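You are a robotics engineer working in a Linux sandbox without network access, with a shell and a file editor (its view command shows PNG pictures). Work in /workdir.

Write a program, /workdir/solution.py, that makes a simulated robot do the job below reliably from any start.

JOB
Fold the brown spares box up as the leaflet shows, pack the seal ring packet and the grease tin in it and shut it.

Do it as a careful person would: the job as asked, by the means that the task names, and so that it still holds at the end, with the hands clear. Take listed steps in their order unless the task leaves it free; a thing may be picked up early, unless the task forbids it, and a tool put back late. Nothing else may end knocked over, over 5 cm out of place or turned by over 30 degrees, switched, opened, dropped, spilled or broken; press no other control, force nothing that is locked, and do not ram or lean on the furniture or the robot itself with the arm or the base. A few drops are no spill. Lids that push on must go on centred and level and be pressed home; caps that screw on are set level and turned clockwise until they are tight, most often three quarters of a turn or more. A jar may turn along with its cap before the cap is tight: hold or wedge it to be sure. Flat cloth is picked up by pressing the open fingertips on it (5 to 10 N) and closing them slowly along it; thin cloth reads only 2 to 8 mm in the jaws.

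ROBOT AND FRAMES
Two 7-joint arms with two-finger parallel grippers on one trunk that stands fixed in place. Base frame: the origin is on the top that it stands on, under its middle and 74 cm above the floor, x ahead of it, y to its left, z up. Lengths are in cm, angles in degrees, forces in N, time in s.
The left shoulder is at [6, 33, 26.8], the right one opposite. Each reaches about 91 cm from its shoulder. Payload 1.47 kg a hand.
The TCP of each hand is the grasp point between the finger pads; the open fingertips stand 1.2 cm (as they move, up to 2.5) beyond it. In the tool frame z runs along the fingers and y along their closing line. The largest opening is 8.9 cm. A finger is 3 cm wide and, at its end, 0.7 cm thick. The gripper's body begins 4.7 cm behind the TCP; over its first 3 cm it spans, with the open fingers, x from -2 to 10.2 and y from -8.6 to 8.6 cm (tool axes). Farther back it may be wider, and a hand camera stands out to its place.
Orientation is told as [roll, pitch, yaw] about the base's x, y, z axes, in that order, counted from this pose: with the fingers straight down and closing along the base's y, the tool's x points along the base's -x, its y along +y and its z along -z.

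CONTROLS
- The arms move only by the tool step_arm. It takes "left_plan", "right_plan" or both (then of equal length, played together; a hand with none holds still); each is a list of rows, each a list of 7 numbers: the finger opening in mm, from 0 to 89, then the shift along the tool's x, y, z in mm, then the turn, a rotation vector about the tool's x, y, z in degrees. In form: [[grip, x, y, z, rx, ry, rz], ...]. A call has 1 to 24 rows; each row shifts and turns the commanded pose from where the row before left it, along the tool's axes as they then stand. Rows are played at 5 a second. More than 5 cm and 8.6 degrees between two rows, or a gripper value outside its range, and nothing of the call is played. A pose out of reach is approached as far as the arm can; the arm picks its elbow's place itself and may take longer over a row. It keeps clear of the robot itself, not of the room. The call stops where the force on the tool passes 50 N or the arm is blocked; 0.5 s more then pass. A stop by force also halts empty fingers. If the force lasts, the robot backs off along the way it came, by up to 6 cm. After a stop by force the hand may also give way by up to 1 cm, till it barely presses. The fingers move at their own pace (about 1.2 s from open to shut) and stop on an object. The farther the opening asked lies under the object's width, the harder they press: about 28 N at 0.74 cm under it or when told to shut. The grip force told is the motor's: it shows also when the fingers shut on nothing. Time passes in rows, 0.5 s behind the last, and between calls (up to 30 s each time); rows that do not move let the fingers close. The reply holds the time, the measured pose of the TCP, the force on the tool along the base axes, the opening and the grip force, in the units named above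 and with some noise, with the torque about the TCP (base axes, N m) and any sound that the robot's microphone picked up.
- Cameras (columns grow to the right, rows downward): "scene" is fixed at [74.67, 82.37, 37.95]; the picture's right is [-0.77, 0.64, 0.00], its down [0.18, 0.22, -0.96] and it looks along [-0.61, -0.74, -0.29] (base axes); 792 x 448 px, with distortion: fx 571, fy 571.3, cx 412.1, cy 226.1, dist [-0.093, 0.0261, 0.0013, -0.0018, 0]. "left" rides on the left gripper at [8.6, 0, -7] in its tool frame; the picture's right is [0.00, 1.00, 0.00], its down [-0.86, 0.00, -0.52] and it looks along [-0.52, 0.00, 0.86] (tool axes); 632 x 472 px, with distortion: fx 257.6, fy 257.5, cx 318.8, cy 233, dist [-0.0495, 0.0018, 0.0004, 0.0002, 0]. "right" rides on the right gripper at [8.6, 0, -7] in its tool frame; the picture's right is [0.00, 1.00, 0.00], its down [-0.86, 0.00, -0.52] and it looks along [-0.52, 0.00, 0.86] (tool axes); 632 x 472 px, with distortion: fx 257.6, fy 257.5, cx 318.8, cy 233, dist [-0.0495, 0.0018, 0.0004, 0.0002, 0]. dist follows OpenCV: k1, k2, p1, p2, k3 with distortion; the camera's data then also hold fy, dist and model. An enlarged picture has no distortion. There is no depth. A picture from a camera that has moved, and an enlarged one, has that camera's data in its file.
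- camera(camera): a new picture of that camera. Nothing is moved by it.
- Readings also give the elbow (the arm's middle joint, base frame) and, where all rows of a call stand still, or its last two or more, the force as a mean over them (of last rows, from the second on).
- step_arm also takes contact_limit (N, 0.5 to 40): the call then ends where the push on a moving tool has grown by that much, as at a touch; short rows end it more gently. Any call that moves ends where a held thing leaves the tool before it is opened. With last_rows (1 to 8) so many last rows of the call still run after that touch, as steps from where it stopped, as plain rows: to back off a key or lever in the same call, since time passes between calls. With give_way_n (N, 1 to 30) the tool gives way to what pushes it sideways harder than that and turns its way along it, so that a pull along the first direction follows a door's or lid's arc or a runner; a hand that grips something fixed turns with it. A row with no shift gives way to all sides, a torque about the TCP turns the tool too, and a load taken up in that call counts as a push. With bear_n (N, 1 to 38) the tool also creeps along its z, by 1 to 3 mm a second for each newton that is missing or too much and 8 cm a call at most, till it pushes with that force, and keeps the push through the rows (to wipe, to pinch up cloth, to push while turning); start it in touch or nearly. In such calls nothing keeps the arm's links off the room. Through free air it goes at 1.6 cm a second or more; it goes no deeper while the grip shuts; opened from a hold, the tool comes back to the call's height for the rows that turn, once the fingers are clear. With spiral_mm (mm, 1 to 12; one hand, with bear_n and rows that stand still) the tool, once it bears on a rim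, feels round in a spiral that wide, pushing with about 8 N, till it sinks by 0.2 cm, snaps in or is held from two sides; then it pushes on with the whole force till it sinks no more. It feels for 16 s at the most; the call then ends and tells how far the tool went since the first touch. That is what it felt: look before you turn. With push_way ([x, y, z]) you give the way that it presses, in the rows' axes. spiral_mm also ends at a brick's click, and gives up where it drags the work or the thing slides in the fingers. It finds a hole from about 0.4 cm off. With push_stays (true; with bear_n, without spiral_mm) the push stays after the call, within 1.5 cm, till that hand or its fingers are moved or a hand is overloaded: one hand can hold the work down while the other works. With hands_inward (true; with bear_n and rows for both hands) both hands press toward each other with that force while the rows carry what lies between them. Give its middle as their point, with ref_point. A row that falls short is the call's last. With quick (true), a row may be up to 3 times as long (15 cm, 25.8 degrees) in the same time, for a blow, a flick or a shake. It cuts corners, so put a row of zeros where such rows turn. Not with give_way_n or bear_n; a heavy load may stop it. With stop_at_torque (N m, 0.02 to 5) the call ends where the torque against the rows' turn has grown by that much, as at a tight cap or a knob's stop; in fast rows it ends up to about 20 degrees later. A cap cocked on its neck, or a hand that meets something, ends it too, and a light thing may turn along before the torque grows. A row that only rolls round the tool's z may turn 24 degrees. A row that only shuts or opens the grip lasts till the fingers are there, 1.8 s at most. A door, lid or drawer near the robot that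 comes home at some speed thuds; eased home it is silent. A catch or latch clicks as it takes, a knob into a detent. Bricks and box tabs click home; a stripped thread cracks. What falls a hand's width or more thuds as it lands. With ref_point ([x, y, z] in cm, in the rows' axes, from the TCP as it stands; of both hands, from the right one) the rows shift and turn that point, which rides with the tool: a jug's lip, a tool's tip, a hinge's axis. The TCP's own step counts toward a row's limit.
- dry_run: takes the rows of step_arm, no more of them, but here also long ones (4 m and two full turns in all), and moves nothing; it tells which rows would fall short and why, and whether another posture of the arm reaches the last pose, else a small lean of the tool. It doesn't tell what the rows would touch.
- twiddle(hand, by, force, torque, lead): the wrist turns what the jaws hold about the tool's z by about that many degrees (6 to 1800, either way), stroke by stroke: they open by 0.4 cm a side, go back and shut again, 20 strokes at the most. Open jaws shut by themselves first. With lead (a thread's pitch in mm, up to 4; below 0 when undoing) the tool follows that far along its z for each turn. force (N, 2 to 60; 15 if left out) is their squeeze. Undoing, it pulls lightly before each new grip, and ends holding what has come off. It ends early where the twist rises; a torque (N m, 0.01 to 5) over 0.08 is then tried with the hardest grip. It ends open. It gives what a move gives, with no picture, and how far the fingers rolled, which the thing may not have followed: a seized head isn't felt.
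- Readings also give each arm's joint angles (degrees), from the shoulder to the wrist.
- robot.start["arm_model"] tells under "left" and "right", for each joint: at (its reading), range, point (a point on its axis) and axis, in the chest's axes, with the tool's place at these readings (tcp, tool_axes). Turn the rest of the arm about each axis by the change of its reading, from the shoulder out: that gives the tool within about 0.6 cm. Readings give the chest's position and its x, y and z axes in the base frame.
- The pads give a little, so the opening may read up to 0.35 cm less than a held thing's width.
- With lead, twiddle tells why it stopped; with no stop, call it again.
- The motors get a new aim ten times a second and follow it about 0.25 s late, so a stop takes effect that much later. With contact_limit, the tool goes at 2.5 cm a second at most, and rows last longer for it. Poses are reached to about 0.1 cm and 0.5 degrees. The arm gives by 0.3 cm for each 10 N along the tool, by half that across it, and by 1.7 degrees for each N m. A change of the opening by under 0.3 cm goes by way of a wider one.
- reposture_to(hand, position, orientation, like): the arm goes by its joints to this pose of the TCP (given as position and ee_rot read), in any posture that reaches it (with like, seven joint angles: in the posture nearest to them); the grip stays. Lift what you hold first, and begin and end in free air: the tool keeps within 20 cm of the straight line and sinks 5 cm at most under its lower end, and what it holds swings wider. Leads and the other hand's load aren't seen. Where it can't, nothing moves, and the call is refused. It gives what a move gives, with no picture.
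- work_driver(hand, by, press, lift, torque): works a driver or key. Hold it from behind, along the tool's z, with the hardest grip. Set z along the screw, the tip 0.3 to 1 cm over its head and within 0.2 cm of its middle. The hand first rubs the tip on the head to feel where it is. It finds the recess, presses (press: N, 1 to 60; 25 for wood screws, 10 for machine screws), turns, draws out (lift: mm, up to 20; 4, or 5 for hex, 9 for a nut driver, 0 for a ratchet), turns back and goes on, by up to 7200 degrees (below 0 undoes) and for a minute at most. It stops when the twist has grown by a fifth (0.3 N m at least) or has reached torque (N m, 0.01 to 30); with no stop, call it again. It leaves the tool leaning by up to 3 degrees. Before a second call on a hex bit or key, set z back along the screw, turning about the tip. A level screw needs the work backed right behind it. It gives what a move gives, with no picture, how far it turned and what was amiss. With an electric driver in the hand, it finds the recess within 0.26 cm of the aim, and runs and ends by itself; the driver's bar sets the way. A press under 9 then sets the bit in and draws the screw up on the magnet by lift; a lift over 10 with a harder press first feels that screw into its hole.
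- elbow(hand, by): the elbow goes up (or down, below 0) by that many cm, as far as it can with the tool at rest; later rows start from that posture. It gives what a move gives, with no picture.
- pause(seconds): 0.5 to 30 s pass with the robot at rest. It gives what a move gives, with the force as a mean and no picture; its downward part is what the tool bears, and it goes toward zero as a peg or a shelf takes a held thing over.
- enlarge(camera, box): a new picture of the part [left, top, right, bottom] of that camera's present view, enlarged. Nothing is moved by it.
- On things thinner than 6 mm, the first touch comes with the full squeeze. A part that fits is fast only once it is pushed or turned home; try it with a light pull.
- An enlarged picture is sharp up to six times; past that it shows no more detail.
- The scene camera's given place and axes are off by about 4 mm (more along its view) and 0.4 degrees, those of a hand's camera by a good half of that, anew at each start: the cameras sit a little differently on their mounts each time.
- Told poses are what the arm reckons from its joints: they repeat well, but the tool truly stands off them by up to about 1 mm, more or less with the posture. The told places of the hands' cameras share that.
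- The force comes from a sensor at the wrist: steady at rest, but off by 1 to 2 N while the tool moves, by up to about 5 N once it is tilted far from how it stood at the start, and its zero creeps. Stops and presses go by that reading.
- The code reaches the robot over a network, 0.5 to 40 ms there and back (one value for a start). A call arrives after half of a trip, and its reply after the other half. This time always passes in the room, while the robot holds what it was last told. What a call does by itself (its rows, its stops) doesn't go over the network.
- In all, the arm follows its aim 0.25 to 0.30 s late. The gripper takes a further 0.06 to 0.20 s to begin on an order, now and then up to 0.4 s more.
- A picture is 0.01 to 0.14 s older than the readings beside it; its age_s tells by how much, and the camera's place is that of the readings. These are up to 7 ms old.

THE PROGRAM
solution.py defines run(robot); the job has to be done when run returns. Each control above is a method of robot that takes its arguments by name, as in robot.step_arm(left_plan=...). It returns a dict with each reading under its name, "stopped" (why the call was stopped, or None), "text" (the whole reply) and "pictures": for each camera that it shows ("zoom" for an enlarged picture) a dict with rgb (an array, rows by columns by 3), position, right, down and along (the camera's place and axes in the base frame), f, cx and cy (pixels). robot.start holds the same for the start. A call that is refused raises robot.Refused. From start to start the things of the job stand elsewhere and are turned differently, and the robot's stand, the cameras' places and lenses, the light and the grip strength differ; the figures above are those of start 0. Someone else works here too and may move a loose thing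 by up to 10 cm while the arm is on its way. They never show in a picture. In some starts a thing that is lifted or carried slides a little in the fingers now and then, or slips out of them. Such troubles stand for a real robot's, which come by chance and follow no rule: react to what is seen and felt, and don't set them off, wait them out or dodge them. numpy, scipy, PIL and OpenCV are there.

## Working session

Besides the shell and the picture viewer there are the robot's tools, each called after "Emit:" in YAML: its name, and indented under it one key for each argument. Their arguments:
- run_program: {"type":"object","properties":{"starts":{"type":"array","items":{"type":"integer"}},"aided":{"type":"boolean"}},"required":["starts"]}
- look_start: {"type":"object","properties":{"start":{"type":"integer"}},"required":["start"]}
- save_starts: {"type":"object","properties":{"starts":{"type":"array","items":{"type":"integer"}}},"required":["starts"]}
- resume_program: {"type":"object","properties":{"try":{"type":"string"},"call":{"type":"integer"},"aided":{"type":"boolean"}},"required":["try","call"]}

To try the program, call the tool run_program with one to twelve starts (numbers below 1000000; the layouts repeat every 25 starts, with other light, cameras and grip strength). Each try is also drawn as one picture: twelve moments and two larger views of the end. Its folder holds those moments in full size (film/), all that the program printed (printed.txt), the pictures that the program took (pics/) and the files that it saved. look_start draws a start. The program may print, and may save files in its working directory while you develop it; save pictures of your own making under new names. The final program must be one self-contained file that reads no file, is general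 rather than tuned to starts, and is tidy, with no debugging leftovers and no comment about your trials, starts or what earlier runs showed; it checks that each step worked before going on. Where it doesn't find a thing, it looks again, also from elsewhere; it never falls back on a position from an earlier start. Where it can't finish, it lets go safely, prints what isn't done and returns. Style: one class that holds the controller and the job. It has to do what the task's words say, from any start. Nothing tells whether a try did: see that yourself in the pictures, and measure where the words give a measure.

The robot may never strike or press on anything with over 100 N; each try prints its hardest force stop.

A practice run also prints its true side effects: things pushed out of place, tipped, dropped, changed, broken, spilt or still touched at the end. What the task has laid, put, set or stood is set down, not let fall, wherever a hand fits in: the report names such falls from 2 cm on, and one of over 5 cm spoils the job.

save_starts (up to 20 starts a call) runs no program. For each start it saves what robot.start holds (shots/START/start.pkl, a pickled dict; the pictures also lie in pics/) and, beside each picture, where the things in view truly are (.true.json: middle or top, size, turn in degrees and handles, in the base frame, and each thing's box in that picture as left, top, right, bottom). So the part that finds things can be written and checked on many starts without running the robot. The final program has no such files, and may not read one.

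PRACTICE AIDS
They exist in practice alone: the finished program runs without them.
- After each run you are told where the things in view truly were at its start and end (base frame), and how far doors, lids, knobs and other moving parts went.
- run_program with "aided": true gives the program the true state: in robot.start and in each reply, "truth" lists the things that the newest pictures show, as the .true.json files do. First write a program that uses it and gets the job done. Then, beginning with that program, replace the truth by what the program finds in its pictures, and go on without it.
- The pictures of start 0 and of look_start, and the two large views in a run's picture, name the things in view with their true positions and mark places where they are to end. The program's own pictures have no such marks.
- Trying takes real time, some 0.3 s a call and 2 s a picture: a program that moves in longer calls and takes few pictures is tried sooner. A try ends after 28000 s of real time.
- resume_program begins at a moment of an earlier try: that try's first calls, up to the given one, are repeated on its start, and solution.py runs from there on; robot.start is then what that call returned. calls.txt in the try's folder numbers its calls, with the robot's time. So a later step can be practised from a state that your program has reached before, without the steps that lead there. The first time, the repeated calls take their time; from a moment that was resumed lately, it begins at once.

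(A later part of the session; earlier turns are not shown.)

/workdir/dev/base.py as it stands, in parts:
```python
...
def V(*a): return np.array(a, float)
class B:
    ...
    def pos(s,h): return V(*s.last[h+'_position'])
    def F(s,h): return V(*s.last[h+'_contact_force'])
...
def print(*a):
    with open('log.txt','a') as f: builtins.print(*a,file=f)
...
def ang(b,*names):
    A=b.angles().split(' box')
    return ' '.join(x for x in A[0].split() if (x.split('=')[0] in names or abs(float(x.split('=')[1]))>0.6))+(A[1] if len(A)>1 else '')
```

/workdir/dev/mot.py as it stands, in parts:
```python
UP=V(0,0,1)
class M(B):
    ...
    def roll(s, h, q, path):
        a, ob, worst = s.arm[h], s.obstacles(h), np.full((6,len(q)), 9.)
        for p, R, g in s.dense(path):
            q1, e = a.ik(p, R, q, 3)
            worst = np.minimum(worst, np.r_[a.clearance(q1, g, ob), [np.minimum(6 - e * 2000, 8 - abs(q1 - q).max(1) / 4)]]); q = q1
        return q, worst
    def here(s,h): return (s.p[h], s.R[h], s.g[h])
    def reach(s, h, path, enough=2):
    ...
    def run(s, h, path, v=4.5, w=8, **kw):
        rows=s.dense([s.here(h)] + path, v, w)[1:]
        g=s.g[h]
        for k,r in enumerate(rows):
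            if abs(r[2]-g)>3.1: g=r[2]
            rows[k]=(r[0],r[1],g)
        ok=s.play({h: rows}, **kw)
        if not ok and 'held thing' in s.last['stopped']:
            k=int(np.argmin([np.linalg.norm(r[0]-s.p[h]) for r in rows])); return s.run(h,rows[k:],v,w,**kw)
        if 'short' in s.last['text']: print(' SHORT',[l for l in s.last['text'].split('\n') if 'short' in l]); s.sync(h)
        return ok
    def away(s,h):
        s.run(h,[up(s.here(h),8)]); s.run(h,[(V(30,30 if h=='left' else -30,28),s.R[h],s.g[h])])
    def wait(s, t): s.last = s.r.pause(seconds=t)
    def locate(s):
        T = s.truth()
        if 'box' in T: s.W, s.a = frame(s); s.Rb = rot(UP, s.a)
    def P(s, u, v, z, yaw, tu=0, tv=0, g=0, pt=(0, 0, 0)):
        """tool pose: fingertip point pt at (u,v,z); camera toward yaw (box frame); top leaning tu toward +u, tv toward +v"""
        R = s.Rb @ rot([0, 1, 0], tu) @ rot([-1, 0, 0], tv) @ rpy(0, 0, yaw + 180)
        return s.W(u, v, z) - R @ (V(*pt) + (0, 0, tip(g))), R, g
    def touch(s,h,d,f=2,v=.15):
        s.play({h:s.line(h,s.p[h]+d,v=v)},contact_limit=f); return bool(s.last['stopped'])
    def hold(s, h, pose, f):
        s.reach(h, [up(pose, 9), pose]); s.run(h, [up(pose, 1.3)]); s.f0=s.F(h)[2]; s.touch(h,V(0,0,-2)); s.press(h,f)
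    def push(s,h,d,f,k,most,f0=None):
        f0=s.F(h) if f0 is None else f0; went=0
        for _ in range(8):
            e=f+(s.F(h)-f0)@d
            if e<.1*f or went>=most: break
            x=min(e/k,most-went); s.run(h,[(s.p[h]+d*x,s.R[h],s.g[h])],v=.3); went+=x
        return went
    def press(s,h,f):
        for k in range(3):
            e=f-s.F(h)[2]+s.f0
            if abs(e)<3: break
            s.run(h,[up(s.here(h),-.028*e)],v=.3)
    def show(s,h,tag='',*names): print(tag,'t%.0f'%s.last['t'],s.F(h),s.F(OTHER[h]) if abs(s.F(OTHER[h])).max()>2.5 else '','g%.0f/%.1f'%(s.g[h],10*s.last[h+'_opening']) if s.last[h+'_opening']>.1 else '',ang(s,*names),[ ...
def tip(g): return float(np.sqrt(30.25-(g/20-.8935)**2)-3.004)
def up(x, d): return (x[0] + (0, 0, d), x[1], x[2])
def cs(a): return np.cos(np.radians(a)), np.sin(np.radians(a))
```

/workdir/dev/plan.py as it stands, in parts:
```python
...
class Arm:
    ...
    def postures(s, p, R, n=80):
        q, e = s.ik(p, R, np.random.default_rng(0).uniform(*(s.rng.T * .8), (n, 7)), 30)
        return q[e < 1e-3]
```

Emit:
run_program:
  starts: [10]
  aided: true

```text
start 10: the program ran to its end; ended at 122 s after 67 calls; force stops 1, the hardest at 50 N; side effects: spares is still touched; picture: runs/023_start10/film.png
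truly, at the start (base frame, cm): brown spares box middle [23.7, 7.5, 0.2], turned 1.0 degrees; seal ring packet middle [24.5, -26.1, 0.9], turned 120.0 degrees; brown spares box inside top [23.7, 7.7, 0.3], turned 1.0 degrees; grease tin middle [11.6, -23.1, 0.9], turned -118.0 degrees; brown spares box right side middle [35.6, 7.7, 0.2], turned to 0.0 degrees (shut 90.0, open 0.0); brown spares box right front ear middle [35.7, -4.6, 0.2], turned to -0.0 degrees (shut 90.0, open 0.0); brown spares box right back ear middle [35.4, 19.9, 0.2], turned to 0.0 degrees (shut 90.0, open 0.0); brown spares box front wall middle [23.9, -4.8, 0.2], turned to -0.0 degrees (shut 90.0, open 0.0); brown spares box back wall middle [23.6, 19.9, 0.2], turned to -0.0 degrees (shut 90.0, open 0.0); brown spares box wall top middle [23.9, -7.8, 0.2], turned to -0.0 degrees (shut 90.0, open 0.0); brown spares box inner wall middle [24.0, -10.7, 0.2], turned to -0.0 degrees (shut 90.0, open 0.0); brown spares box right lid wing middle [34.2, 32.1, 0.2], turned to 0.0 degrees (shut 90.0, open 0.0); brown spares box lid middle [23.5, 31.7, 0.2], turned to 0.0 degrees (shut 90.0, open 0.0); brown spares box left side middle [11.9, 7.4, 0.2], turned to 0.0 degrees (shut 90.0, open 0.0); brown spares box left front ear middle [12.1, -4.9, 0.2], turned to -0.0 degrees (shut 90.0, open 0.0); brown spares box left back ear middle [11.8, 19.6, 0.2], turned to 0.0 degrees (shut 90.0, open 0.0)
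truly, at the end (base frame, cm): brown spares box middle [25.2, 7.8, 0.2], turned 0.0 degrees; seal ring packet middle [24.5, -26.1, 0.9], turned 120.0 degrees; brown spares box inside top [25.2, 8.0, 0.3], turned 0.0 degrees; grease tin middle [11.6, -23.1, 0.9], turned -118.0 degrees; brown spares box front wall middle [25.3, -4.5, 0.2], turned to 0.0 degrees (shut 90.0, open 0.0); brown spares box left side middle [13.4, 7.7, 0.2], turned to 0.3 degrees (shut 90.0, open 0.0); brown spares box right back ear middle [36.9, 20.1, 0.2], turned to 0.0 degrees (shut 90.0, open 0.0); brown spares box wall top middle [25.3, -7.5, 0.2], turned to -0.0 degrees (shut 90.0, open 0.0); brown spares box back wall middle [25.1, 20.1, 0.2], turned to 0.0 degrees (shut 90.0, open 0.0); brown spares box left front ear middle [13.5, -4.5, 0.2], turned to 0.0 degrees (shut 90.0, open 0.0); brown spares box right side middle [37.0, 7.9, 0.2], turned to 0.0 degrees (shut 90.0, open 0.0); brown spares box inner wall middle [25.3, -10.4, 0.2], turned to -0.0 degrees (shut 90.0, open 0.0); brown spares box right front ear middle [37.1, -4.4, 0.2], turned to 0.0 degrees (shut 90.0, open 0.0); brown spares box right lid wing middle [35.8, 32.4, 0.2], turned to 0.0 degrees (shut 90.0, open 0.0); brown spares box lid middle [25.0, 31.9, 0.2], turned to -0.0 degrees (shut 90.0, open 0.0); brown spares box left back ear middle [13.3, 20.0, 0.2], turned to 0.0 degrees (shut 90.0, open 0.0)
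truly, parts that move: brown spares box right side turns from 90 (shut) to 0 (open) degrees: 0 at the start, 0 to 9.7 on the way, 0 at the end; brown spares box right front ear turns from 90 (shut) to 0 (open) degrees: -0 at the start, -0 to -0 on the way, 0 at the end; brown spares box right back ear turns from 90 (shut) to 0 (open) degrees: 0 at the start, 0 to 0 on the way, 0 at the end; brown spares box front wall turns from 90 (shut) to 0 (open) degrees: -0 at the start, -0 to -0 on the way, 0 at the end; brown spares box back wall turns from 90 (shut) to 0 (open) degrees: -0 at the start, -0 to -0 on the way, 0 at the end; brown spares box wall top turns from 90 (shut) to 0 (open) degrees: -0 at the start, -0 to -0 on the way, -0 at the end; brown spares box inner wall turns from 90 (shut) to 0 (open) degrees: -0 at the start, -0 to -0 on the way, -0 at the end; brown spares box right lid wing turns from 90 (shut) to 0 (open) degrees: 0 at the start, 0 to 0 on the way, 0 at the end
```

```bash
cd /workdir; bash dev/l
```

```text
pry 1.01 t28 [ 7.4  2.2 -2. ] [-4.6 -3.8 19.2]  RS=10 [23.7, 7.7, 0.2] 1.0 t0 
over40 t33 [-0.1  0.3  0.2] [-5.3 -3.6 19.8]   [23.6, 7.7, 0.2] 2.0 t0 
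over90 t36 [0.1 0.  0. ] [-5.2 -3.4 19.6]   [23.6, 7.7, 0.2] 2.0 t0 
over150 t39 [-0.1  0.3 -0.3] [-5.2 -3.5 19.6]   [23.6, 7.7, 0.2] 2.0 t0 
held t44 [ 0.  -0.1 -0.1] [-4.9 -3.3 19.3]   [23.6, 7.7, 0.2] 2.0 t0 
done t47 [0.1 0.  0.3] [-4.6 -3.  19.1]   [23.6, 7.7, 0.2] 2.0 t0 
 reach left direct -1.5580289771004772 best [ 2.97 -1.32  3.92  9.   -1.44  5.01]
STOP stopped in row 1 (right hand): the force on the tool passed its limit at 50
pry 2.00 t61 [ 0.   0.3 -0.2]    [24.8, 7.8, 0.2] 1.0 t0 
over40 t66 [-0.1  0.  -0.1]    [25.1, 7.8, 0.2] 0.0 t0 
over90 t68 [-0.3  0.2  0. ]    [25.1, 7.8, 0.2] 0.0 t0 
over150 t71 [0.  0.3 0. ]    [25.1, 7.8, 0.2] 0.0 t0 
held t76 [0.1 0.2 0. ]    [25.1, 7.8, 0.2] 0.0 t0 
done t79 [ 0.2  0.1 -0.2]    [25.1, 7.8, 0.2] 0.0 t0 
 reach left direct -1449.0013461580195 best [-0.91 -7.4   5.5   5.73 -1.22  4.63]
 SHORT ["left hand out of reach, approached as far as the arm can: row 7 (row 7: the arm would meet the robot's body; short by 2.8 cm and 0.0 degrees)"]
 SHORT ["left hand out of reach, approached as far as the arm can: row 3 (row 3: the arm would meet the robot's body; short by 3.1 cm and 0.0 degrees)"]
 SHORT ["left hand out of reach, approached as far as the arm can: row 1 (row 1: the arm would meet the robot's body; short by 1.1 cm and 0.0 degrees)"]
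ear t94 [-0.1  0.1  0.3] [-4.1 -2.6 14. ]   [25.2, 7.8, 0.2] 0.0 t0 
ear t96 [-0.2  0.3 -0.2] [-4. -2. 14.]   [25.2, 7.8, 0.2] 0.0 t0 
done t102 [0.4 0.2 0.2] [-3.7 -2.3 14.2]   [25.2, 7.8, 0.2] 0.0 t0 
ear t114 [ 0.3 -0.2 -0.4] [-2.5 -2.3 13.3]   [25.2, 7.8, 0.2] 0.0 t0 
ear t116 [-0.2  0.3 -0.4] [-2.7 -2.4 13.6]   [25.2, 7.8, 0.2] 0.0 t0 
done t122 [-0.3  0.3 -0.1] [-2.2 -2.4 13.1]   [25.2, 7.8, 0.2] 0.0 t0 
```

```bash
cd /workdir; sed -n 26,40p runs/023*/calls.txt | tr '\n' ';'; cat > dev/e6.py <<'E'
def run(robot):
    b=M(robot); b.locate(); F='right'
    for yaw,tv,f in ((-90,-20,22),(-90,-20,30),(-90,0,22),(-90,0,30),(0,-20,22),(0,-20,30)):
        b.hold(F,b.P(0,-3,.3,yaw,tv=tv),f); out=[]; print(yaw,tv,f,b.F(F),b.pos(F)-b.P(0,-3,.3,yaw,tv=tv)[0])
        for d in ((1,0),(-2,0),(2,0),(-1,0),(0,1),(0,-2),(0,1)):
            ok=b.run(F,[(b.p[F]+V(*d,0)*.7,b.R[F],0)],v=.3); out.append(np.round(b.F(F)).astype(int).tolist())
            if not ok: print(b.last['stopped']); b.press(F,f)
        print(out); b.run(F,[up(b.here(F),3)])
E
bash dev/mk dev/e6.py
```

```text
26 44.2 s pause;27 46.8 s step_arm;28 47.5 s step_arm;29 51.0 s step_arm;30 52.3 s step_arm;31 53.3 s step_arm;32 54.3 s step_arm;33 55.2 s step_arm;34 56.2 s step_arm;35 58.0 s step_arm;36 58.8 s step_arm;37 59.5 s step_arm;38 60.9 s step_arm;39 62.2 s step_arm;40 63.0 s step_arm;
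```

Emit:
run_program:
  starts: [10]
  aided: true

```text
start 10: the program ran to its end; ended at 146 s after 117 calls; force stops 14, the hardest at 56 N; side effects: none; picture: runs/024_start10/film.png
truly, at the start (base frame, cm): brown spares box middle [23.7, 7.5, 0.2], turned 1.0 degrees; seal ring packet middle [24.5, -26.1, 0.9], turned 120.0 degrees; brown spares box inside top [23.7, 7.7, 0.3], turned 1.0 degrees; grease tin middle [11.6, -23.1, 0.9], turned -118.0 degrees; brown spares box right side middle [35.6, 7.7, 0.2], turned to 0.0 degrees (shut 90.0, open 0.0); brown spares box right front ear middle [35.7, -4.6, 0.2], turned to -0.0 degrees (shut 90.0, open 0.0); brown spares box right back ear middle [35.4, 19.9, 0.2], turned to 0.0 degrees (shut 90.0, open 0.0); brown spares box front wall middle [23.9, -4.8, 0.2], turned to -0.0 degrees (shut 90.0, open 0.0); brown spares box back wall middle [23.6, 19.9, 0.2], turned to -0.0 degrees (shut 90.0, open 0.0); brown spares box wall top middle [23.9, -7.8, 0.2], turned to -0.0 degrees (shut 90.0, open 0.0); brown spares box inner wall middle [24.0, -10.7, 0.2], turned to -0.0 degrees (shut 90.0, open 0.0); brown spares box right lid wing middle [34.2, 32.1, 0.2], turned to 0.0 degrees (shut 90.0, open 0.0); brown spares box lid middle [23.5, 31.7, 0.2], turned to 0.0 degrees (shut 90.0, open 0.0); brown spares box left side middle [11.9, 7.4, 0.2], turned to 0.0 degrees (shut 90.0, open 0.0); brown spares box left front ear middle [12.1, -4.9, 0.2], turned to -0.0 degrees (shut 90.0, open 0.0); brown spares box left back ear middle [11.8, 19.6, 0.2], turned to 0.0 degrees (shut 90.0, open 0.0)
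truly, at the end (base frame, cm): brown spares box middle [24.6, 10.6, 0.2], turned 0.0 degrees; seal ring packet middle [24.5, -26.1, 0.9], turned 120.0 degrees; brown spares box inside top [24.6, 10.8, 0.3], turned 0.0 degrees; grease tin middle [11.6, -23.1, 0.9], turned -118.0 degrees; brown spares box front wall middle [24.6, -1.7, 0.2], turned to 0.1 degrees (shut 90.0, open 0.0); brown spares box wall top middle [24.6, -4.7, 0.2], turned to -0.0 degrees (shut 90.0, open 0.0); brown spares box inner wall middle [24.6, -7.6, 0.2], turned to -0.0 degrees (shut 90.0, open 0.0); brown spares box left front ear middle [12.8, -1.7, 0.2], turned to 0.1 degrees (shut 90.0, open 0.0); brown spares box left side middle [12.8, 10.6, 0.2], turned to 0.3 degrees (shut 90.0, open 0.0); brown spares box right front ear middle [36.4, -1.6, 0.2], turned to 0.1 degrees (shut 90.0, open 0.0); brown spares box right side middle [36.4, 10.6, 0.2], turned to 0.4 degrees (shut 90.0, open 0.0); brown spares box back wall middle [24.5, 22.9, 0.2], turned to -0.0 degrees (shut 90.0, open 0.0); brown spares box left back ear middle [12.7, 22.8, 0.2], turned to 0.1 degrees (shut 90.0, open 0.0); brown spares box right back ear middle [36.3, 22.9, 0.2], turned to 0.4 degrees (shut 90.0, open 0.0); brown spares box lid middle [24.5, 34.7, 0.2], turned to 0.0 degrees (shut 90.0, open 0.0); brown spares box left lid wing middle [13.7, 35.1, 0.2], turned to 0.2 degrees (shut 90.0, open 0.0)
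truly, parts that move: brown spares box right side turns from 90 (shut) to 0 (open) degrees: 0 at the start, 0 to 0.5 on the way, 0.4 at the end; brown spares box right front ear turns from 90 (shut) to 0 (open) degrees: -0 at the start, -0 to 0.1 on the way, 0.1 at the end; brown spares box right back ear turns from 90 (shut) to 0 (open) degrees: 0 at the start, 0 to 0.5 on the way, 0.4 at the end; brown spares box front wall turns from 90 (shut) to 0 (open) degrees: -0 at the start, -0 to 0.1 on the way, 0.1 at the end; brown spares box back wall turns from 90 (shut) to 0 (open) degrees: -0 at the start, -0 to 0.1 on the way, -0 at the end; brown spares box wall top turns from 90 (shut) to 0 (open) degrees: -0 at the start, -0 to -0 on the way, -0 at the end; brown spares box inner wall turns from 90 (shut) to 0 (open) degrees: -0 at the start, -0 to -0 on the way, -0 at the end; brown spares box right lid wing turns from 90 (shut) to 0 (open) degrees: 0 at the start, 0 to 0.1 on the way, 0.1 at the end
```

```bash
cd /workdir; bash dev/l
```

```text
-90 -20 22 [-4.9 -6.5 20.4] [ 0.06 -0.01  0.47]
STOP stopped in row 3 (right hand): the force on the tool passed its limit at 50
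stopped in row 3 (right hand): the force on the tool passed its limit at 50 N (the readings are from after the stop); the commanded pose is now the measured one
STOP stopped in row 5 (right hand): the force on the tool passed its limit at 50
stopped in row 5 (right hand): the force on the tool passed its limit at 50 N (the readings are from after the stop); the commanded pose is now the measured one
[[-1, -1, 1], [4, -2, 16], [0, 0, 2], [4, -4, 16], [0, -6, 17], [-4, 4, 20], [-1, -7, 19]]
-90 -20 30 [-6.8 -9.1 29.1] [0.1  0.08 0.46]
STOP stopped in row 3 (right hand): the force on the tool passed its limit at 50
stopped in row 3 (right hand): the force on the tool passed its limit at 50 N (the readings are from after the stop); the commanded pose is now the measured one
STOP stopped in row 5 (right hand): the force on the tool passed its limit at 50
stopped in row 5 (right hand): the force on the tool passed its limit at 50 N (the readings are from after the stop); the commanded pose is now the measured one
STOP stopped in row 2 (right hand): the force on the tool passed its limit at 50
stopped in row 2 (right hand): the force on the tool passed its limit at 50 N (the readings are from after the stop); the commanded pose is now the measured one
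STOP stopped in row 3 (right hand): the force on the tool passed its limit at 50
stopped in row 3 (right hand): the force on the tool passed its limit at 50 N (the readings are from after the stop); the commanded pose is now the measured one
STOP stopped in row 5 (right hand): the force on the tool passed its limit at 50
stopped in row 5 (right hand): the force on the tool passed its limit at 50 N (the readings are from after the stop); the commanded pose is now the measured one
STOP stopped in row 3 (right hand): the force on the tool passed its limit at 56
stopped in row 3 (right hand): the force on the tool passed its limit at 56 N (the readings are from after the stop); the commanded pose is now the measured one
[[0, 0, 1], [-1, 0, 2], [0, 0, 3], [5, -7, 22], [-1, -1, 3], [-1, -1, 2], [-1, -2, 3]]
-90 0 22 [-3.6 -5.1 21.9] [ 0.08  0.17 -0.02]
[[-8, -2, 20], [6, -1, 16], [-8, -2, 21], [4, -2, 18], [1, -8, 21], [0, 5, 14], [-1, -8, 22]]
-90 0 30 [ -4.2 -10.4  28.3] [ 0.12  0.16 -0.01]
STOP stopped in row 5 (right hand): the force on the tool passed its limit at 50
stopped in row 5 (right hand): the force on the tool passed its limit at 50 N (the readings are from after the stop); the commanded pose is now the measured one
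STOP stopped in row 2 (right hand): the force on the tool passed its limit at 50
stopped in row 2 (right hand): the force on the tool passed its limit at 50 N (the readings are from after the stop); the commanded pose is now the measured one
[[-9, -5, 27], [8, -2, 19], [0, -1, 2], [6, -7, 23], [-1, -1, 3], [-1, 7, 14], [-3, -6, 25]]
0 -20 22 [-4.2 -6.3 19.6] [-0.01  0.03  0.03]
STOP stopped in row 5 (right hand): the force on the tool passed its limit at 50
stopped in row 5 (right hand): the force on the tool passed its limit at 50 N (the readings are from after the stop); the commanded pose is now the measured one
[[-7, -2, 18], [5, -1, 13], [-1, -1, 3], [5, -4, 17], [1, -8, 19], [-1, 4, 11], [-2, -7, 20]]
0 -20 30 [-5.9 -8.6 28.5] [ 0.09 -0.04  0.  ]
STOP stopped in row 3 (right hand): the force on the tool passed its limit at 50
stopped in row 3 (right hand): the force on the tool passed its limit at 50 N (the readings are from after the stop); the commanded pose is now the measured one
STOP stopped in row 5 (right hand): the force on the tool passed its limit at 50
stopped in row 5 (right hand): the force on the tool passed its limit at 50 N (the readings are from after the stop); the commanded pose is now the measured one
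STOP stopped in row 3 (right hand): the force on the tool passed its limit at 50
stopped in row 3 (right hand): the force on the tool passed its limit at 50 N (the readings are from after the stop); the commanded pose is now the measured one
[[0, -1, 4], [8, -3, 24], [-1, -1, 4], [5, -8, 27], [-2, -2, 5], [-3, 4, 21], [-3, -6, 28]]
```

```bash
cd /workdir
python3 - <<'E'
s=open('dev/mot.py').read()
i=s.index('    def hold('); j=s.index('    def push(')
s=s[:i]+'''    def best(s,h,make,opts):
        sc=[]
        for o in opts:
            path=make(*o); qs=s.arm[h].postures(*path[0][:2],60); sc.append(min(2.5,s.roll(h,qs,path)[1].min(0).max()) if len(qs) else -9)
            if sc[-1]>=2.5: break
        k=int(np.argmax(sc)); print(' opt',opts[k],np.round(sc,1)); s.reach(h,make(*opts[k])); return opts[k]
    def hold(s, h, pose, f):
        s.reach(h, [up(pose, 9), pose]); s.run(h, [up(pose, 1.3)]); s.f0=s.F(h); s.touch(h,V(0,0,-2)); s.press(h,f)
'''+s[j:]
i=s.index('    def press('); j=s.index('    def show(')
s=s[:i]+'''    def press(s,h,f):
        for k in range(4):
            e=s.F(h)-s.f0-(0,0,f)
            if abs(e).max()<1.8: break
            s.run(h,[(s.p[h]+e*(.02,.02,.028),s.R[h],s.g[h])],v=.3)
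'''+s[j:]
s=s.replace("""[l for l in s.last['text'].split('\\n') if 'short' in l])""","""[l[-75:] for l in s.last['text'].split('\\n') if 'short' in l])""")
open('dev/mot.py','w').write(s)
E
cat > dev/fold.py <<'E'
def pry(b,h,P,L,inward,f=6):
    b.run(h,[P(L+.7,.6)]); f0=b.F(h); b.run(h,[P(L+.7,.03)],v=.3)
    x=b.push(h,inward,f,17,2,f0); e=L+.7-x; b.run(h,[P(e-.15,1.15)],v=.3); b.show(h,'pry %.2f'%x)
    b.run(h,[P(e+1.2,1.15)]*2+[P(e+1.2,.15)]*2+[P(e+.3,.15)]); e+=.3-b.push(h,inward,f,17,.8,f0)
    return e+f/17+.06-L
def side(b,h,s,opts,over=150):
    u0=9.15; v=yaw=0
    def P(u,z): return b.P(s*(u0+u),v,z,yaw,pt=(-1.5*s*(1 if yaw==0 else -1),0,0))
    def A(th):
        c,n=cs(th); r=np.interp(th,[90,150],[4.3,4]); o=np.interp(th,[10,40,90,130,150],[.42,.4,0,0,.3])
        return P(5.2*c-o,max(.15,5.2*n-.75)) if th<=90 else P(r*c-o*n,.15+r*n+o*c)
    def make(*o):
        nonlocal v,yaw; v,yaw=o; return [P(5.8,8),P(5.8,0),A(90),A(over)]
    make(*b.best(h,make,opts))
    u0+=pry(b,h,P,5.21,b.Rb@V(-s,0,0)); cur=10
    for o in (40,90,over): b.run(h,[A(t) for t in np.linspace(cur,o,int((o-cur)/7)+2)[1:]]); cur=o; b.show(h,'over%d'%o)
    b.wait(5); b.show(h,'held')
    b.run(h,[A(t) for t in np.linspace(cur,70,8)]+[up(A(70),5)]); b.show(h,'done')
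def ear(b,h,s,e,opts,over=140):
    def make(yaw,tv):
        def E(th):
            c,n=cs(th); r=4.3; a,d=np.abs(cs(s*e*th-yaw)); o=1.5*a+1.0*d; z=1.6
            return b.P(s*(9.25-r*n+o*c),e*(9.3+r*c+o*n),z,yaw,tu=s*np.interp(th,[0,60,150],[6,5,0]),tv=e*tv)
        arc=[E(t) for t in np.linspace(-28,over,13)]; return [up(arc[0],7)]+arc
    arc=make(*b.best(h,make,opts))[1:]; b.run(h,arc[:1])
    for k in (1,7): b.run(h,arc[k:k+6]); b.show(h,'ear')
    b.wait(3); b.run(h,arc[:5:-1]+[up(arc[6],7)]); b.show(h,'done')
E
cat > dev/e5.py <<'E'
def run(robot):
    b=M(robot); b.locate(); F,K='right','left'
    b.hold(F,b.P(0,-2,.3,-90,tv=-20),17)
    side(b,K,1,[(6,0),(6,180)]); b.locate(); b.press(F,17); side(b,K,-1,[(8,0),(9,0),(9,180)]); b.run(F,[up(b.here(F),2)]); b.hold(F,b.P(0,-7,.3,-90,tv=-20),14)
    for s in (-1,1): b.locate(); ear(b,K,s,1,[(y,5) for y in (0,-45,-90,180,90)])
    b.away(K); b.away(F); b.locate(); b.hold(K,b.P(0,5,.3,90,tv=20),14)
    for s in (-1,1): b.locate(); ear(b,F,s,-1,[(y,5) for y in (0,45,90,180,-90)])
E
bash dev/mk dev/fold.py dev/e5.py
```

```text
(no output)
```

Emit:
run_program:
  starts: [2]
  aided: true

```text
start 2: the program ran to its end; ended at 211 s after 116 calls; force stops 0; side effects: spares is still touched; picture: runs/025_start2/film.png
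truly, at the start (base frame, cm): brown spares box middle [18.3, 0.0, 0.2], turned -6.0 degrees; seal ring packet middle [27.5, -30.2, 0.9], turned -175.0 degrees; brown spares box inside top [18.4, 0.2, 0.3], turned -6.0 degrees; grease tin middle [17.6, -32.4, 0.9], turned 154.0 degrees; brown spares box right side middle [30.1, -1.3, 0.2], turned to 0.0 degrees (shut 90.0, open 0.0); brown spares box right front ear middle [28.7, -13.5, 0.2], turned to -0.0 degrees (shut 90.0, open 0.0); brown spares box right back ear middle [31.4, 10.9, 0.2], turned to 0.0 degrees (shut 90.0, open 0.0); brown spares box front wall middle [17.0, -12.2, 0.2], turned to -0.0 degrees (shut 90.0, open 0.0); brown spares box wall top middle [16.7, -15.2, 0.2], turned to -0.0 degrees (shut 90.0, open 0.0); brown spares box inner wall middle [16.3, -18.1, 0.2], turned to -0.0 degrees (shut 90.0, open 0.0); brown spares box back wall middle [19.7, 12.3, 0.2], turned to -0.0 degrees (shut 90.0, open 0.0); brown spares box right lid wing middle [31.8, 23.1, 0.2], turned to 0.0 degrees (shut 90.0, open 0.0)
truly, at the end (base frame, cm): brown spares box middle [20.1, -0.2, 0.2], turned -5.0 degrees; seal ring packet middle [27.5, -30.2, 0.9], turned -175.0 degrees; brown spares box inside top [20.1, 0.0, 0.3], turned -5.0 degrees; grease tin middle [17.6, -32.4, 0.9], turned 154.0 degrees; brown spares box back wall middle [21.2, 12.1, 0.2], turned to 0.0 degrees (shut 90.0, open 0.0); brown spares box right front ear middle [30.7, -13.5, 0.2], turned to 0.0 degrees (shut 90.0, open 0.0); brown spares box front wall middle [18.9, -12.5, 0.2], turned to 0.0 degrees (shut 90.0, open 0.0); brown spares box wall top middle [18.6, -15.5, 0.2], turned to -0.0 degrees (shut 90.0, open 0.0);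 brown spares box right side middle [31.8, -1.3, 0.2], turned to 0.0 degrees (shut 90.0, open 0.0); brown spares box left side middle [8.3, 0.9, 0.2], turned to 0.0 degrees (shut 90.0, open 0.0); brown spares box inner wall middle [18.4, -18.4, 0.2], turned to -0.0 degrees (shut 90.0, open 0.0); brown spares box right back ear middle [33.0, 10.9, 0.2], turned to 0.1 degrees (shut 90.0, open 0.0); brown spares box left back ear middle [9.5, 13.1, 0.2], turned to 0.1 degrees (shut 90.0, open 0.0); brown spares box lid middle [22.3, 23.8, 0.2], turned to -0.0 degrees (shut 90.0, open 0.0); brown spares box left front ear middle [7.2, -11.3, 0.2], turned to 0.0 degrees (shut 90.0, open 0.0); brown spares box right lid wing middle [33.1, 23.2, 0.2], turned to 0.0 degrees (shut 90.0, open 0.0)
truly, parts that move: brown spares box right side turns from 90 (shut) to 0 (open) degrees: 0 at the start, 0 to 1.6 on the way, 0 at the end; brown spares box right front ear turns from 90 (shut) to 0 (open) degrees: -0 at the start, -0 to -0 on the way, 0 at the end; brown spares box right back ear turns from 90 (shut) to 0 (open) degrees: 0 at the start, 0 to 0.1 on the way, 0.1 at the end; brown spares box front wall turns from 90 (shut) to 0 (open) degrees: -0 at the start, -0 to -0 on the way, 0 at the end; brown spares box wall top turns from 90 (shut) to 0 (open) degrees: -0 at the start, -0 to -0 on the way, -0 at the end; brown spares box inner wall turns from 90 (shut) to 0 (open) degrees: -0 at the start, -0 to -0 on the way, -0 at the end; brown spares box back wall turns from 90 (shut) to 0 (open) degrees: -0 at the start, -0 to -0 on the way, 0 at the end; brown spares box right lid wing turns from 90 (shut) to 0 (open) degrees: 0 at the start, 0 to 0 on the way, 0 at the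 end
```

```bash
cd /workdir; bash dev/l; tail -1 runs/025*/calls.txt
```

```text
 reach right direct -5.889163124892873 best [3.51 0.9  3.95 7.81 1.31 0.58]
 opt (6, 0) [2.5]
pry 1.08 t31 [ 0.3  0.7 -0.4] [-3.2 -1.6 14.4]   [18.2, 0.1, 0.2] -6.0 t0 
over40 t35 [ 0.1  0.1 -0.4] [-3.7 -0.2 12.7]   [18.1, 0.1, 0.2] -5.0 t0 
over90 t37 [-0.1 -0.3 -0.2] [-4.9 -2.5 15.8]   [18.1, 0.1, 0.2] -5.0 t0 
over150 t40 [ 0.4  0.5 -0.5] [-3.7 -0.6 13.4]   [18.1, 0.1, 0.2] -5.0 t0 
held t45 [ 0.4 -0.1 -0.5] [-3.   0.1 11. ]   [18.1, 0.1, 0.2] -5.0 t0 
done t48 [ 0.2  0.1 -0.8] [-3.2  0.  10.3]   [18.1, 0.1, 0.2] -5.0 t0 
 opt (9, 180) [-0.1  0.2  0.7]
 reach left direct -1.1436646499142284 best [1.86 5.69 3.92 9.   0.74 6.  ]
 posture off [-67.36  49.75  -4.79   8.89  27.48 -52.78 -49.52]
pry 2.00 t70 [ 0.5  0.1 -0.4]    [19.5, -0.2, 0.2] -5.0 t0 
over40 t76 [ 0.1  0.3 -0.6]    [20.0, -0.2, 0.2] -5.0 t0 
over90 t78 [0.2 0.3 0.2]    [20.0, -0.2, 0.2] -5.0 t0 
over150 t80 [ 0.2  0.1 -0.5]    [20.0, -0.2, 0.2] -5.0 t0 
held t86 [ 0.3 -0.1 -0.6]    [20.0, -0.2, 0.2] -5.0 t0 
done t88 [ 0.3 -0.1 -0.3]    [20.0, -0.2, 0.2] -5.0 t0 
 opt (-90, 5) [  -5.8   -0.9   -0.1   -0.2 -186.8]
 reach left direct -786.5190949418378 best [ 0.09  2.33  5.51  1.1  -0.08  6.  ]
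ear t120 [ 0.3  0.1 -0.5] [-1.8 -1.8 14.7]   [20.0, -0.2, 0.2] -5.0 t0 
ear t122 [ 0.1 -0.4  0. ] [-1.5 -1.7 14.5]   [20.0, -0.2, 0.2] -5.0 t0 
done t128 [ 0.4  0.2 -0.5] [-1.4 -1.7 14.5]   [20.0, -0.2, 0.2] -5.0 t0 
 opt (0, 5) [2.5]
ear t140 [ 0.5  0.4 -0.2] [-1.  -1.5 14.3]   [20.1, -0.2, 0.2] -5.0 t0 
ear t142 [ 0.3 -0.2 -0.5] [-1.1 -1.5 14.4]   [20.1, -0.2, 0.2] -5.0 t0 
done t148 [ 0.3  0.3 -0.8] [-0.9 -1.6 14.3]   [20.1, -0.2, 0.2] -5.0 t0 
 refused it found no way there; nothing moved
 opt (-90, 5) [-4.1 -1.3 -1.8 -1.2 -0.4]
 reach right direct -398.6244890825871 best [-0.42  2.43  5.51 -0.43  0.6   6.  ]
ear t184 [ 0.  -0.3  0.2] [-1.4  1.1 14.6]   [20.1, -0.2, 0.2] -5.0 t0 
ear t185 [ 0.1 -0.5  0.5] [-1.3  1.  14.7]   [20.1, -0.2, 0.2] -5.0 t0 
done t191 [ 0.  -0.1  0.2] [-1.3  1.1 14.7]   [20.1, -0.2, 0.2] -5.0 t0 
 opt (0, 5) [2.5]
ear t204 [0.  0.2 0.3] [-0.9  1.4 14.2]   [20.1, -0.2, 0.2] -5.0 t0 
ear t206 [-0.1 -0.2  0.2] [-1.   1.1 14. ]   [20.1, -0.2, 0.2] -5.0 t0 
done t211 [ 0.   0.  -0.2] [-0.8  1.1 14.2]   [20.1, -0.2, 0.2] -5.0 t0 
115 211.4 s step_arm
```

```bash
cd /workdir
cat > dev/e6.py <<'E'
def run(robot):
    b=M(robot); b.locate(); F,h='left','right'
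    b.run(F,[(V(32,25,34),b.R[F],0)]); b.run(h,[up(b.here(h),5),(V(30,-25,36),b.R[h],0)])
    b.hold(F,b.P(0,-5,.3,-90,tv=-8),17)
    s=-1; v=0
    T=[(f,t,0,0,180,fz) for fz in (2,6) for f,t in ((5,0),(7,0),(7,2),(7,-3))]+[(5,0,15,0,180,2),(7,0,15,0,180,2),(5,5,0,0,180,2),(5,0,0,50,180,2)]+[(f,4,tv,70,90,2) for tv in (30,42) for f in (5,7)]
    for f,t,tv,g,yaw,fz in T:
        def P(u,z): return b.P(s*(9.15+u),v,z,yaw,tu=s*t,tv=tv,g=g,pt=(-1.5,0,0) if yaw==180 else (1.5,-3.5,0))
        b.locate(); b.reach(h,[P(5.9,3),P(5.9,0)],1)
        b.run(h,[P(6.1,1.5),P(6.1,.7)]+[P(6.1,.7)]*2); f0=b.F(h); z=.7-b.push(h,-UP,fz,fz/.12,1.2); b.press(F,17)
        b.run(h,[P(5.6,z)]*3); f1=b.F(h)-f0
        x=b.push(h,b.Rb@V(-s,0,0),f+.35*f1[2],17,2,f0); a=b.F(h)-f0
        b.run(h,[(b.p[h]+b.Rb@V(-s*.1,0,1.0),b.R[h],g)],v=.2); print(f,t,tv,g,fz,'z%.2f x%.2f'%(z,x),a[::2],(b.F(h)-f0)[::2],ang(b)[:19])
        b.run(h,[P(6,2.5),P(4.2,2.5),P(4.2,.2),P(4.2,1.5)],v=1.5)
E
bash dev/mk dev/e6.py
```

```text
(no output)
```

Emit:
run_program:
  starts: [16]
  aided: true

```text
start 16: the program ran to its end; ended at 306 s after 287 calls; force stops 0; side effects: spares is still touched; picture: runs/026_start16/film.png
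truly, at the start (base frame, cm): brown spares box middle [20.1, -8.2, 0.2], turned 175.0 degrees; seal ring packet middle [7.4, 17.1, 0.9], turned 114.0 degrees; brown spares box inside top [20.1, -8.3, 0.3], turned 175.0 degrees; grease tin middle [33.3, 19.6, 0.9], turned 16.0 degrees; leaflet middle [50.0, -9.5, 13.3], turned -89.0 degrees; brown spares box left side middle [31.9, -9.2, 0.2], turned to 0.0 degrees (shut 90.0, open 0.0); brown spares box left front ear middle [32.9, 3.0, 0.2], turned to -0.0 degrees (shut 90.0, open 0.0); marker pen middle [45.0, 34.0, 0.9], turned -70.0 degrees; brown spares box left back ear middle [30.8, -21.4, 0.2], turned to 0.0 degrees (shut 90.0, open 0.0); brown spares box front wall middle [21.1, 4.1, 0.2], turned to -0.0 degrees (shut 90.0, open 0.0); brown spares box wall top middle [21.4, 7.1, 0.2], turned to -0.0 degrees (shut 90.0, open 0.0); brown spares box inner wall middle [21.6, 10.0, 0.2], turned to -0.0 degrees (shut 90.0, open 0.0); brown spares box back wall middle [19.0, -20.4, 0.2], turned to -0.0 degrees (shut 90.0, open 0.0); brown spares box left lid wing middle [28.8, -33.5, 0.2], turned to 0.0 degrees (shut 90.0, open 0.0)
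truly, at the end (base frame, cm): brown spares box middle [18.1, -7.8, 0.2], turned 168.0 degrees; seal ring packet middle [7.4, 17.1, 0.9], turned 114.0 degrees; brown spares box inside top [18.0, -8.0, 0.3], turned 168.0 degrees; grease tin middle [33.3, 19.6, 0.9], turned 16.0 degrees; brown spares box left side middle [29.6, -10.3, 0.2], turned to 0.0 degrees (shut 90.0, open 0.0); brown spares box front wall middle [20.7, 4.2, 0.2], turned to 0.0 degrees (shut 90.0, open 0.0); brown spares box wall top middle [21.3, 7.1, 0.2], turned to -0.0 degrees (shut 90.0, open 0.0); brown spares box left back ear middle [27.0, -22.3, 0.2], turned to 0.0 degrees (shut 90.0, open 0.0); brown spares box inner wall middle [21.9, 10.0, 0.2], turned to -0.0 degrees (shut 90.0, open 0.0); brown spares box left front ear middle [32.2, 1.6, 0.2], turned to 0.0 degrees (shut 90.0, open 0.0); brown spares box right side middle [6.5, -5.3, 0.2], turned to 0.1 degrees (shut 90.0, open 0.0); brown spares box right front ear middle [9.1, 6.7, 0.2], turned to 0.0 degrees (shut 90.0, open 0.0); brown spares box back wall middle [15.4, -19.9, 0.2], turned to 0.0 degrees (shut 90.0, open 0.0); brown spares box right back ear middle [3.9, -17.3, 0.2], turned to 0.0 degrees (shut 90.0, open 0.0); leaflet middle [51.3, -9.4, 13.3], turned -90.0 degrees; brown spares box left lid wing middle [23.4, -34.0, 0.2], turned to 0.0 degrees (shut 90.0, open 0.0)
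truly, parts that move: brown spares box left side turns from 90 (shut) to 0 (open) degrees: 0 at the start, 0 to 9.9 on the way, 0 at the end; brown spares box left front ear turns from 90 (shut) to 0 (open) degrees: -0 at the start, -0 to -0 on the way, 0 at the end; brown spares box left back ear turns from 90 (shut) to 0 (open) degrees: 0 at the start, 0 to 0 on the way, 0 at the end; brown spares box front wall turns from 90 (shut) to 0 (open) degrees: -0 at the start, -0 to -0 on the way, 0 at the end; brown spares box wall top turns from 90 (shut) to 0 (open) degrees: -0 at the start, -0 to -0 on the way, -0 at the end; brown spares box inner wall turns from 90 (shut) to 0 (open) degrees: -0 at the start, -0 to -0 on the way, -0 at the end; brown spares box back wall turns from 90 (shut) to 0 (open) degrees: -0 at the start, -0 to -0 on the way, 0 at the end; brown spares box left lid wing turns from 90 (shut) to 0 (open) degrees: 0 at the start, 0 to 0 on the way, 0 at the end
```

```bash
cd /workdir; bash dev/l
```

```text
 posture off [-5.61  2.24  3.23  0.4   3.29 -1.36 -3.58]
5 0 0 0 2 z0.06 x0.49 [ 4.9 -1.3] [ 1.4 -1.2]  [20.1, -8.2, 0.2] 
7 0 0 0 2 z0.15 x0.86 [ 6.8 -0.3] [ 6.8 -1.8] LS=10 [19.9, -8.2, 
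7 2 0 0 2 z0.14 x0.58 [ 7.3 -1.3] [ 1.1 -1.2]  [19.9, -8.1, 0.2] 
7 -3 0 0 2 z-0.07 x0.74 [7.8 0.4] [ 6.9 -2.2] LS=9 [19.7, -8.1, 0
5 0 0 0 6 z-0.12 x0.63 [7.  2.1] [ 7.2 -2. ] LS=9 [19.6, -8.1, 0
7 0 0 0 6 z-0.14 x0.81 [8.3 0.8] [ 8.1 -2.2] LS=9 [19.5, -8.1, 0
7 2 0 0 6 z-0.07 x0.82 [7.9 1.4] [ 7.7 -2.6] LS=9 [19.3, -8.1, 0
7 -3 0 0 6 z-0.19 x0.93 [7.9 0.9] [ 8.2 -2.3] LS=9 [19.0, -8.0, 0
5 0 15 0 2 z-0.00 x0.65 [6.3 0.8] [ 5.6 -1.6] LS=7 [18.9, -8.0, 0
7 0 15 0 2 z0.09 x0.87 [7.7 0.3] [ 7.9 -2. ] LS=10 [18.7, -7.9, 
5 5 0 0 2 z0.11 x0.71 [6.5 0.5] [0.3 0.1]  [18.6, -7.9, 0.2] 
5 0 0 50 2 z-0.03 x0.67 [7.2 0.3] [ 7.7 -2.3] LS=10 [18.5, -7.9, 
5 4 30 70 2 z-0.08 x0.77 [6.9 0.1] [ 6.5 -2.1] LS=9 [18.4, -7.9, 0
7 4 30 70 2 z-0.17 x0.89 [7.3 0.2] [ 7.1 -2.3] LS=9 [18.3, -7.9, 0
 reach right direct 0.49849723730165474 best [4.07 1.26 0.5  8.61 0.77 5.53]
5 4 42 70 2 z-0.07 x0.84 [ 6.4 -0.3] [ 7.  -2.7] LS=10 [18.2, -7.9, 
 reach right direct 0.4914559501935969 best [4.04 0.89 0.5  8.32 0.58 5.45]
7 4 42 70 2 z-0.08 x0.88 [7.6 0.7] [ 7.6 -2.1] LS=10 [18.1, -7.8, 
```

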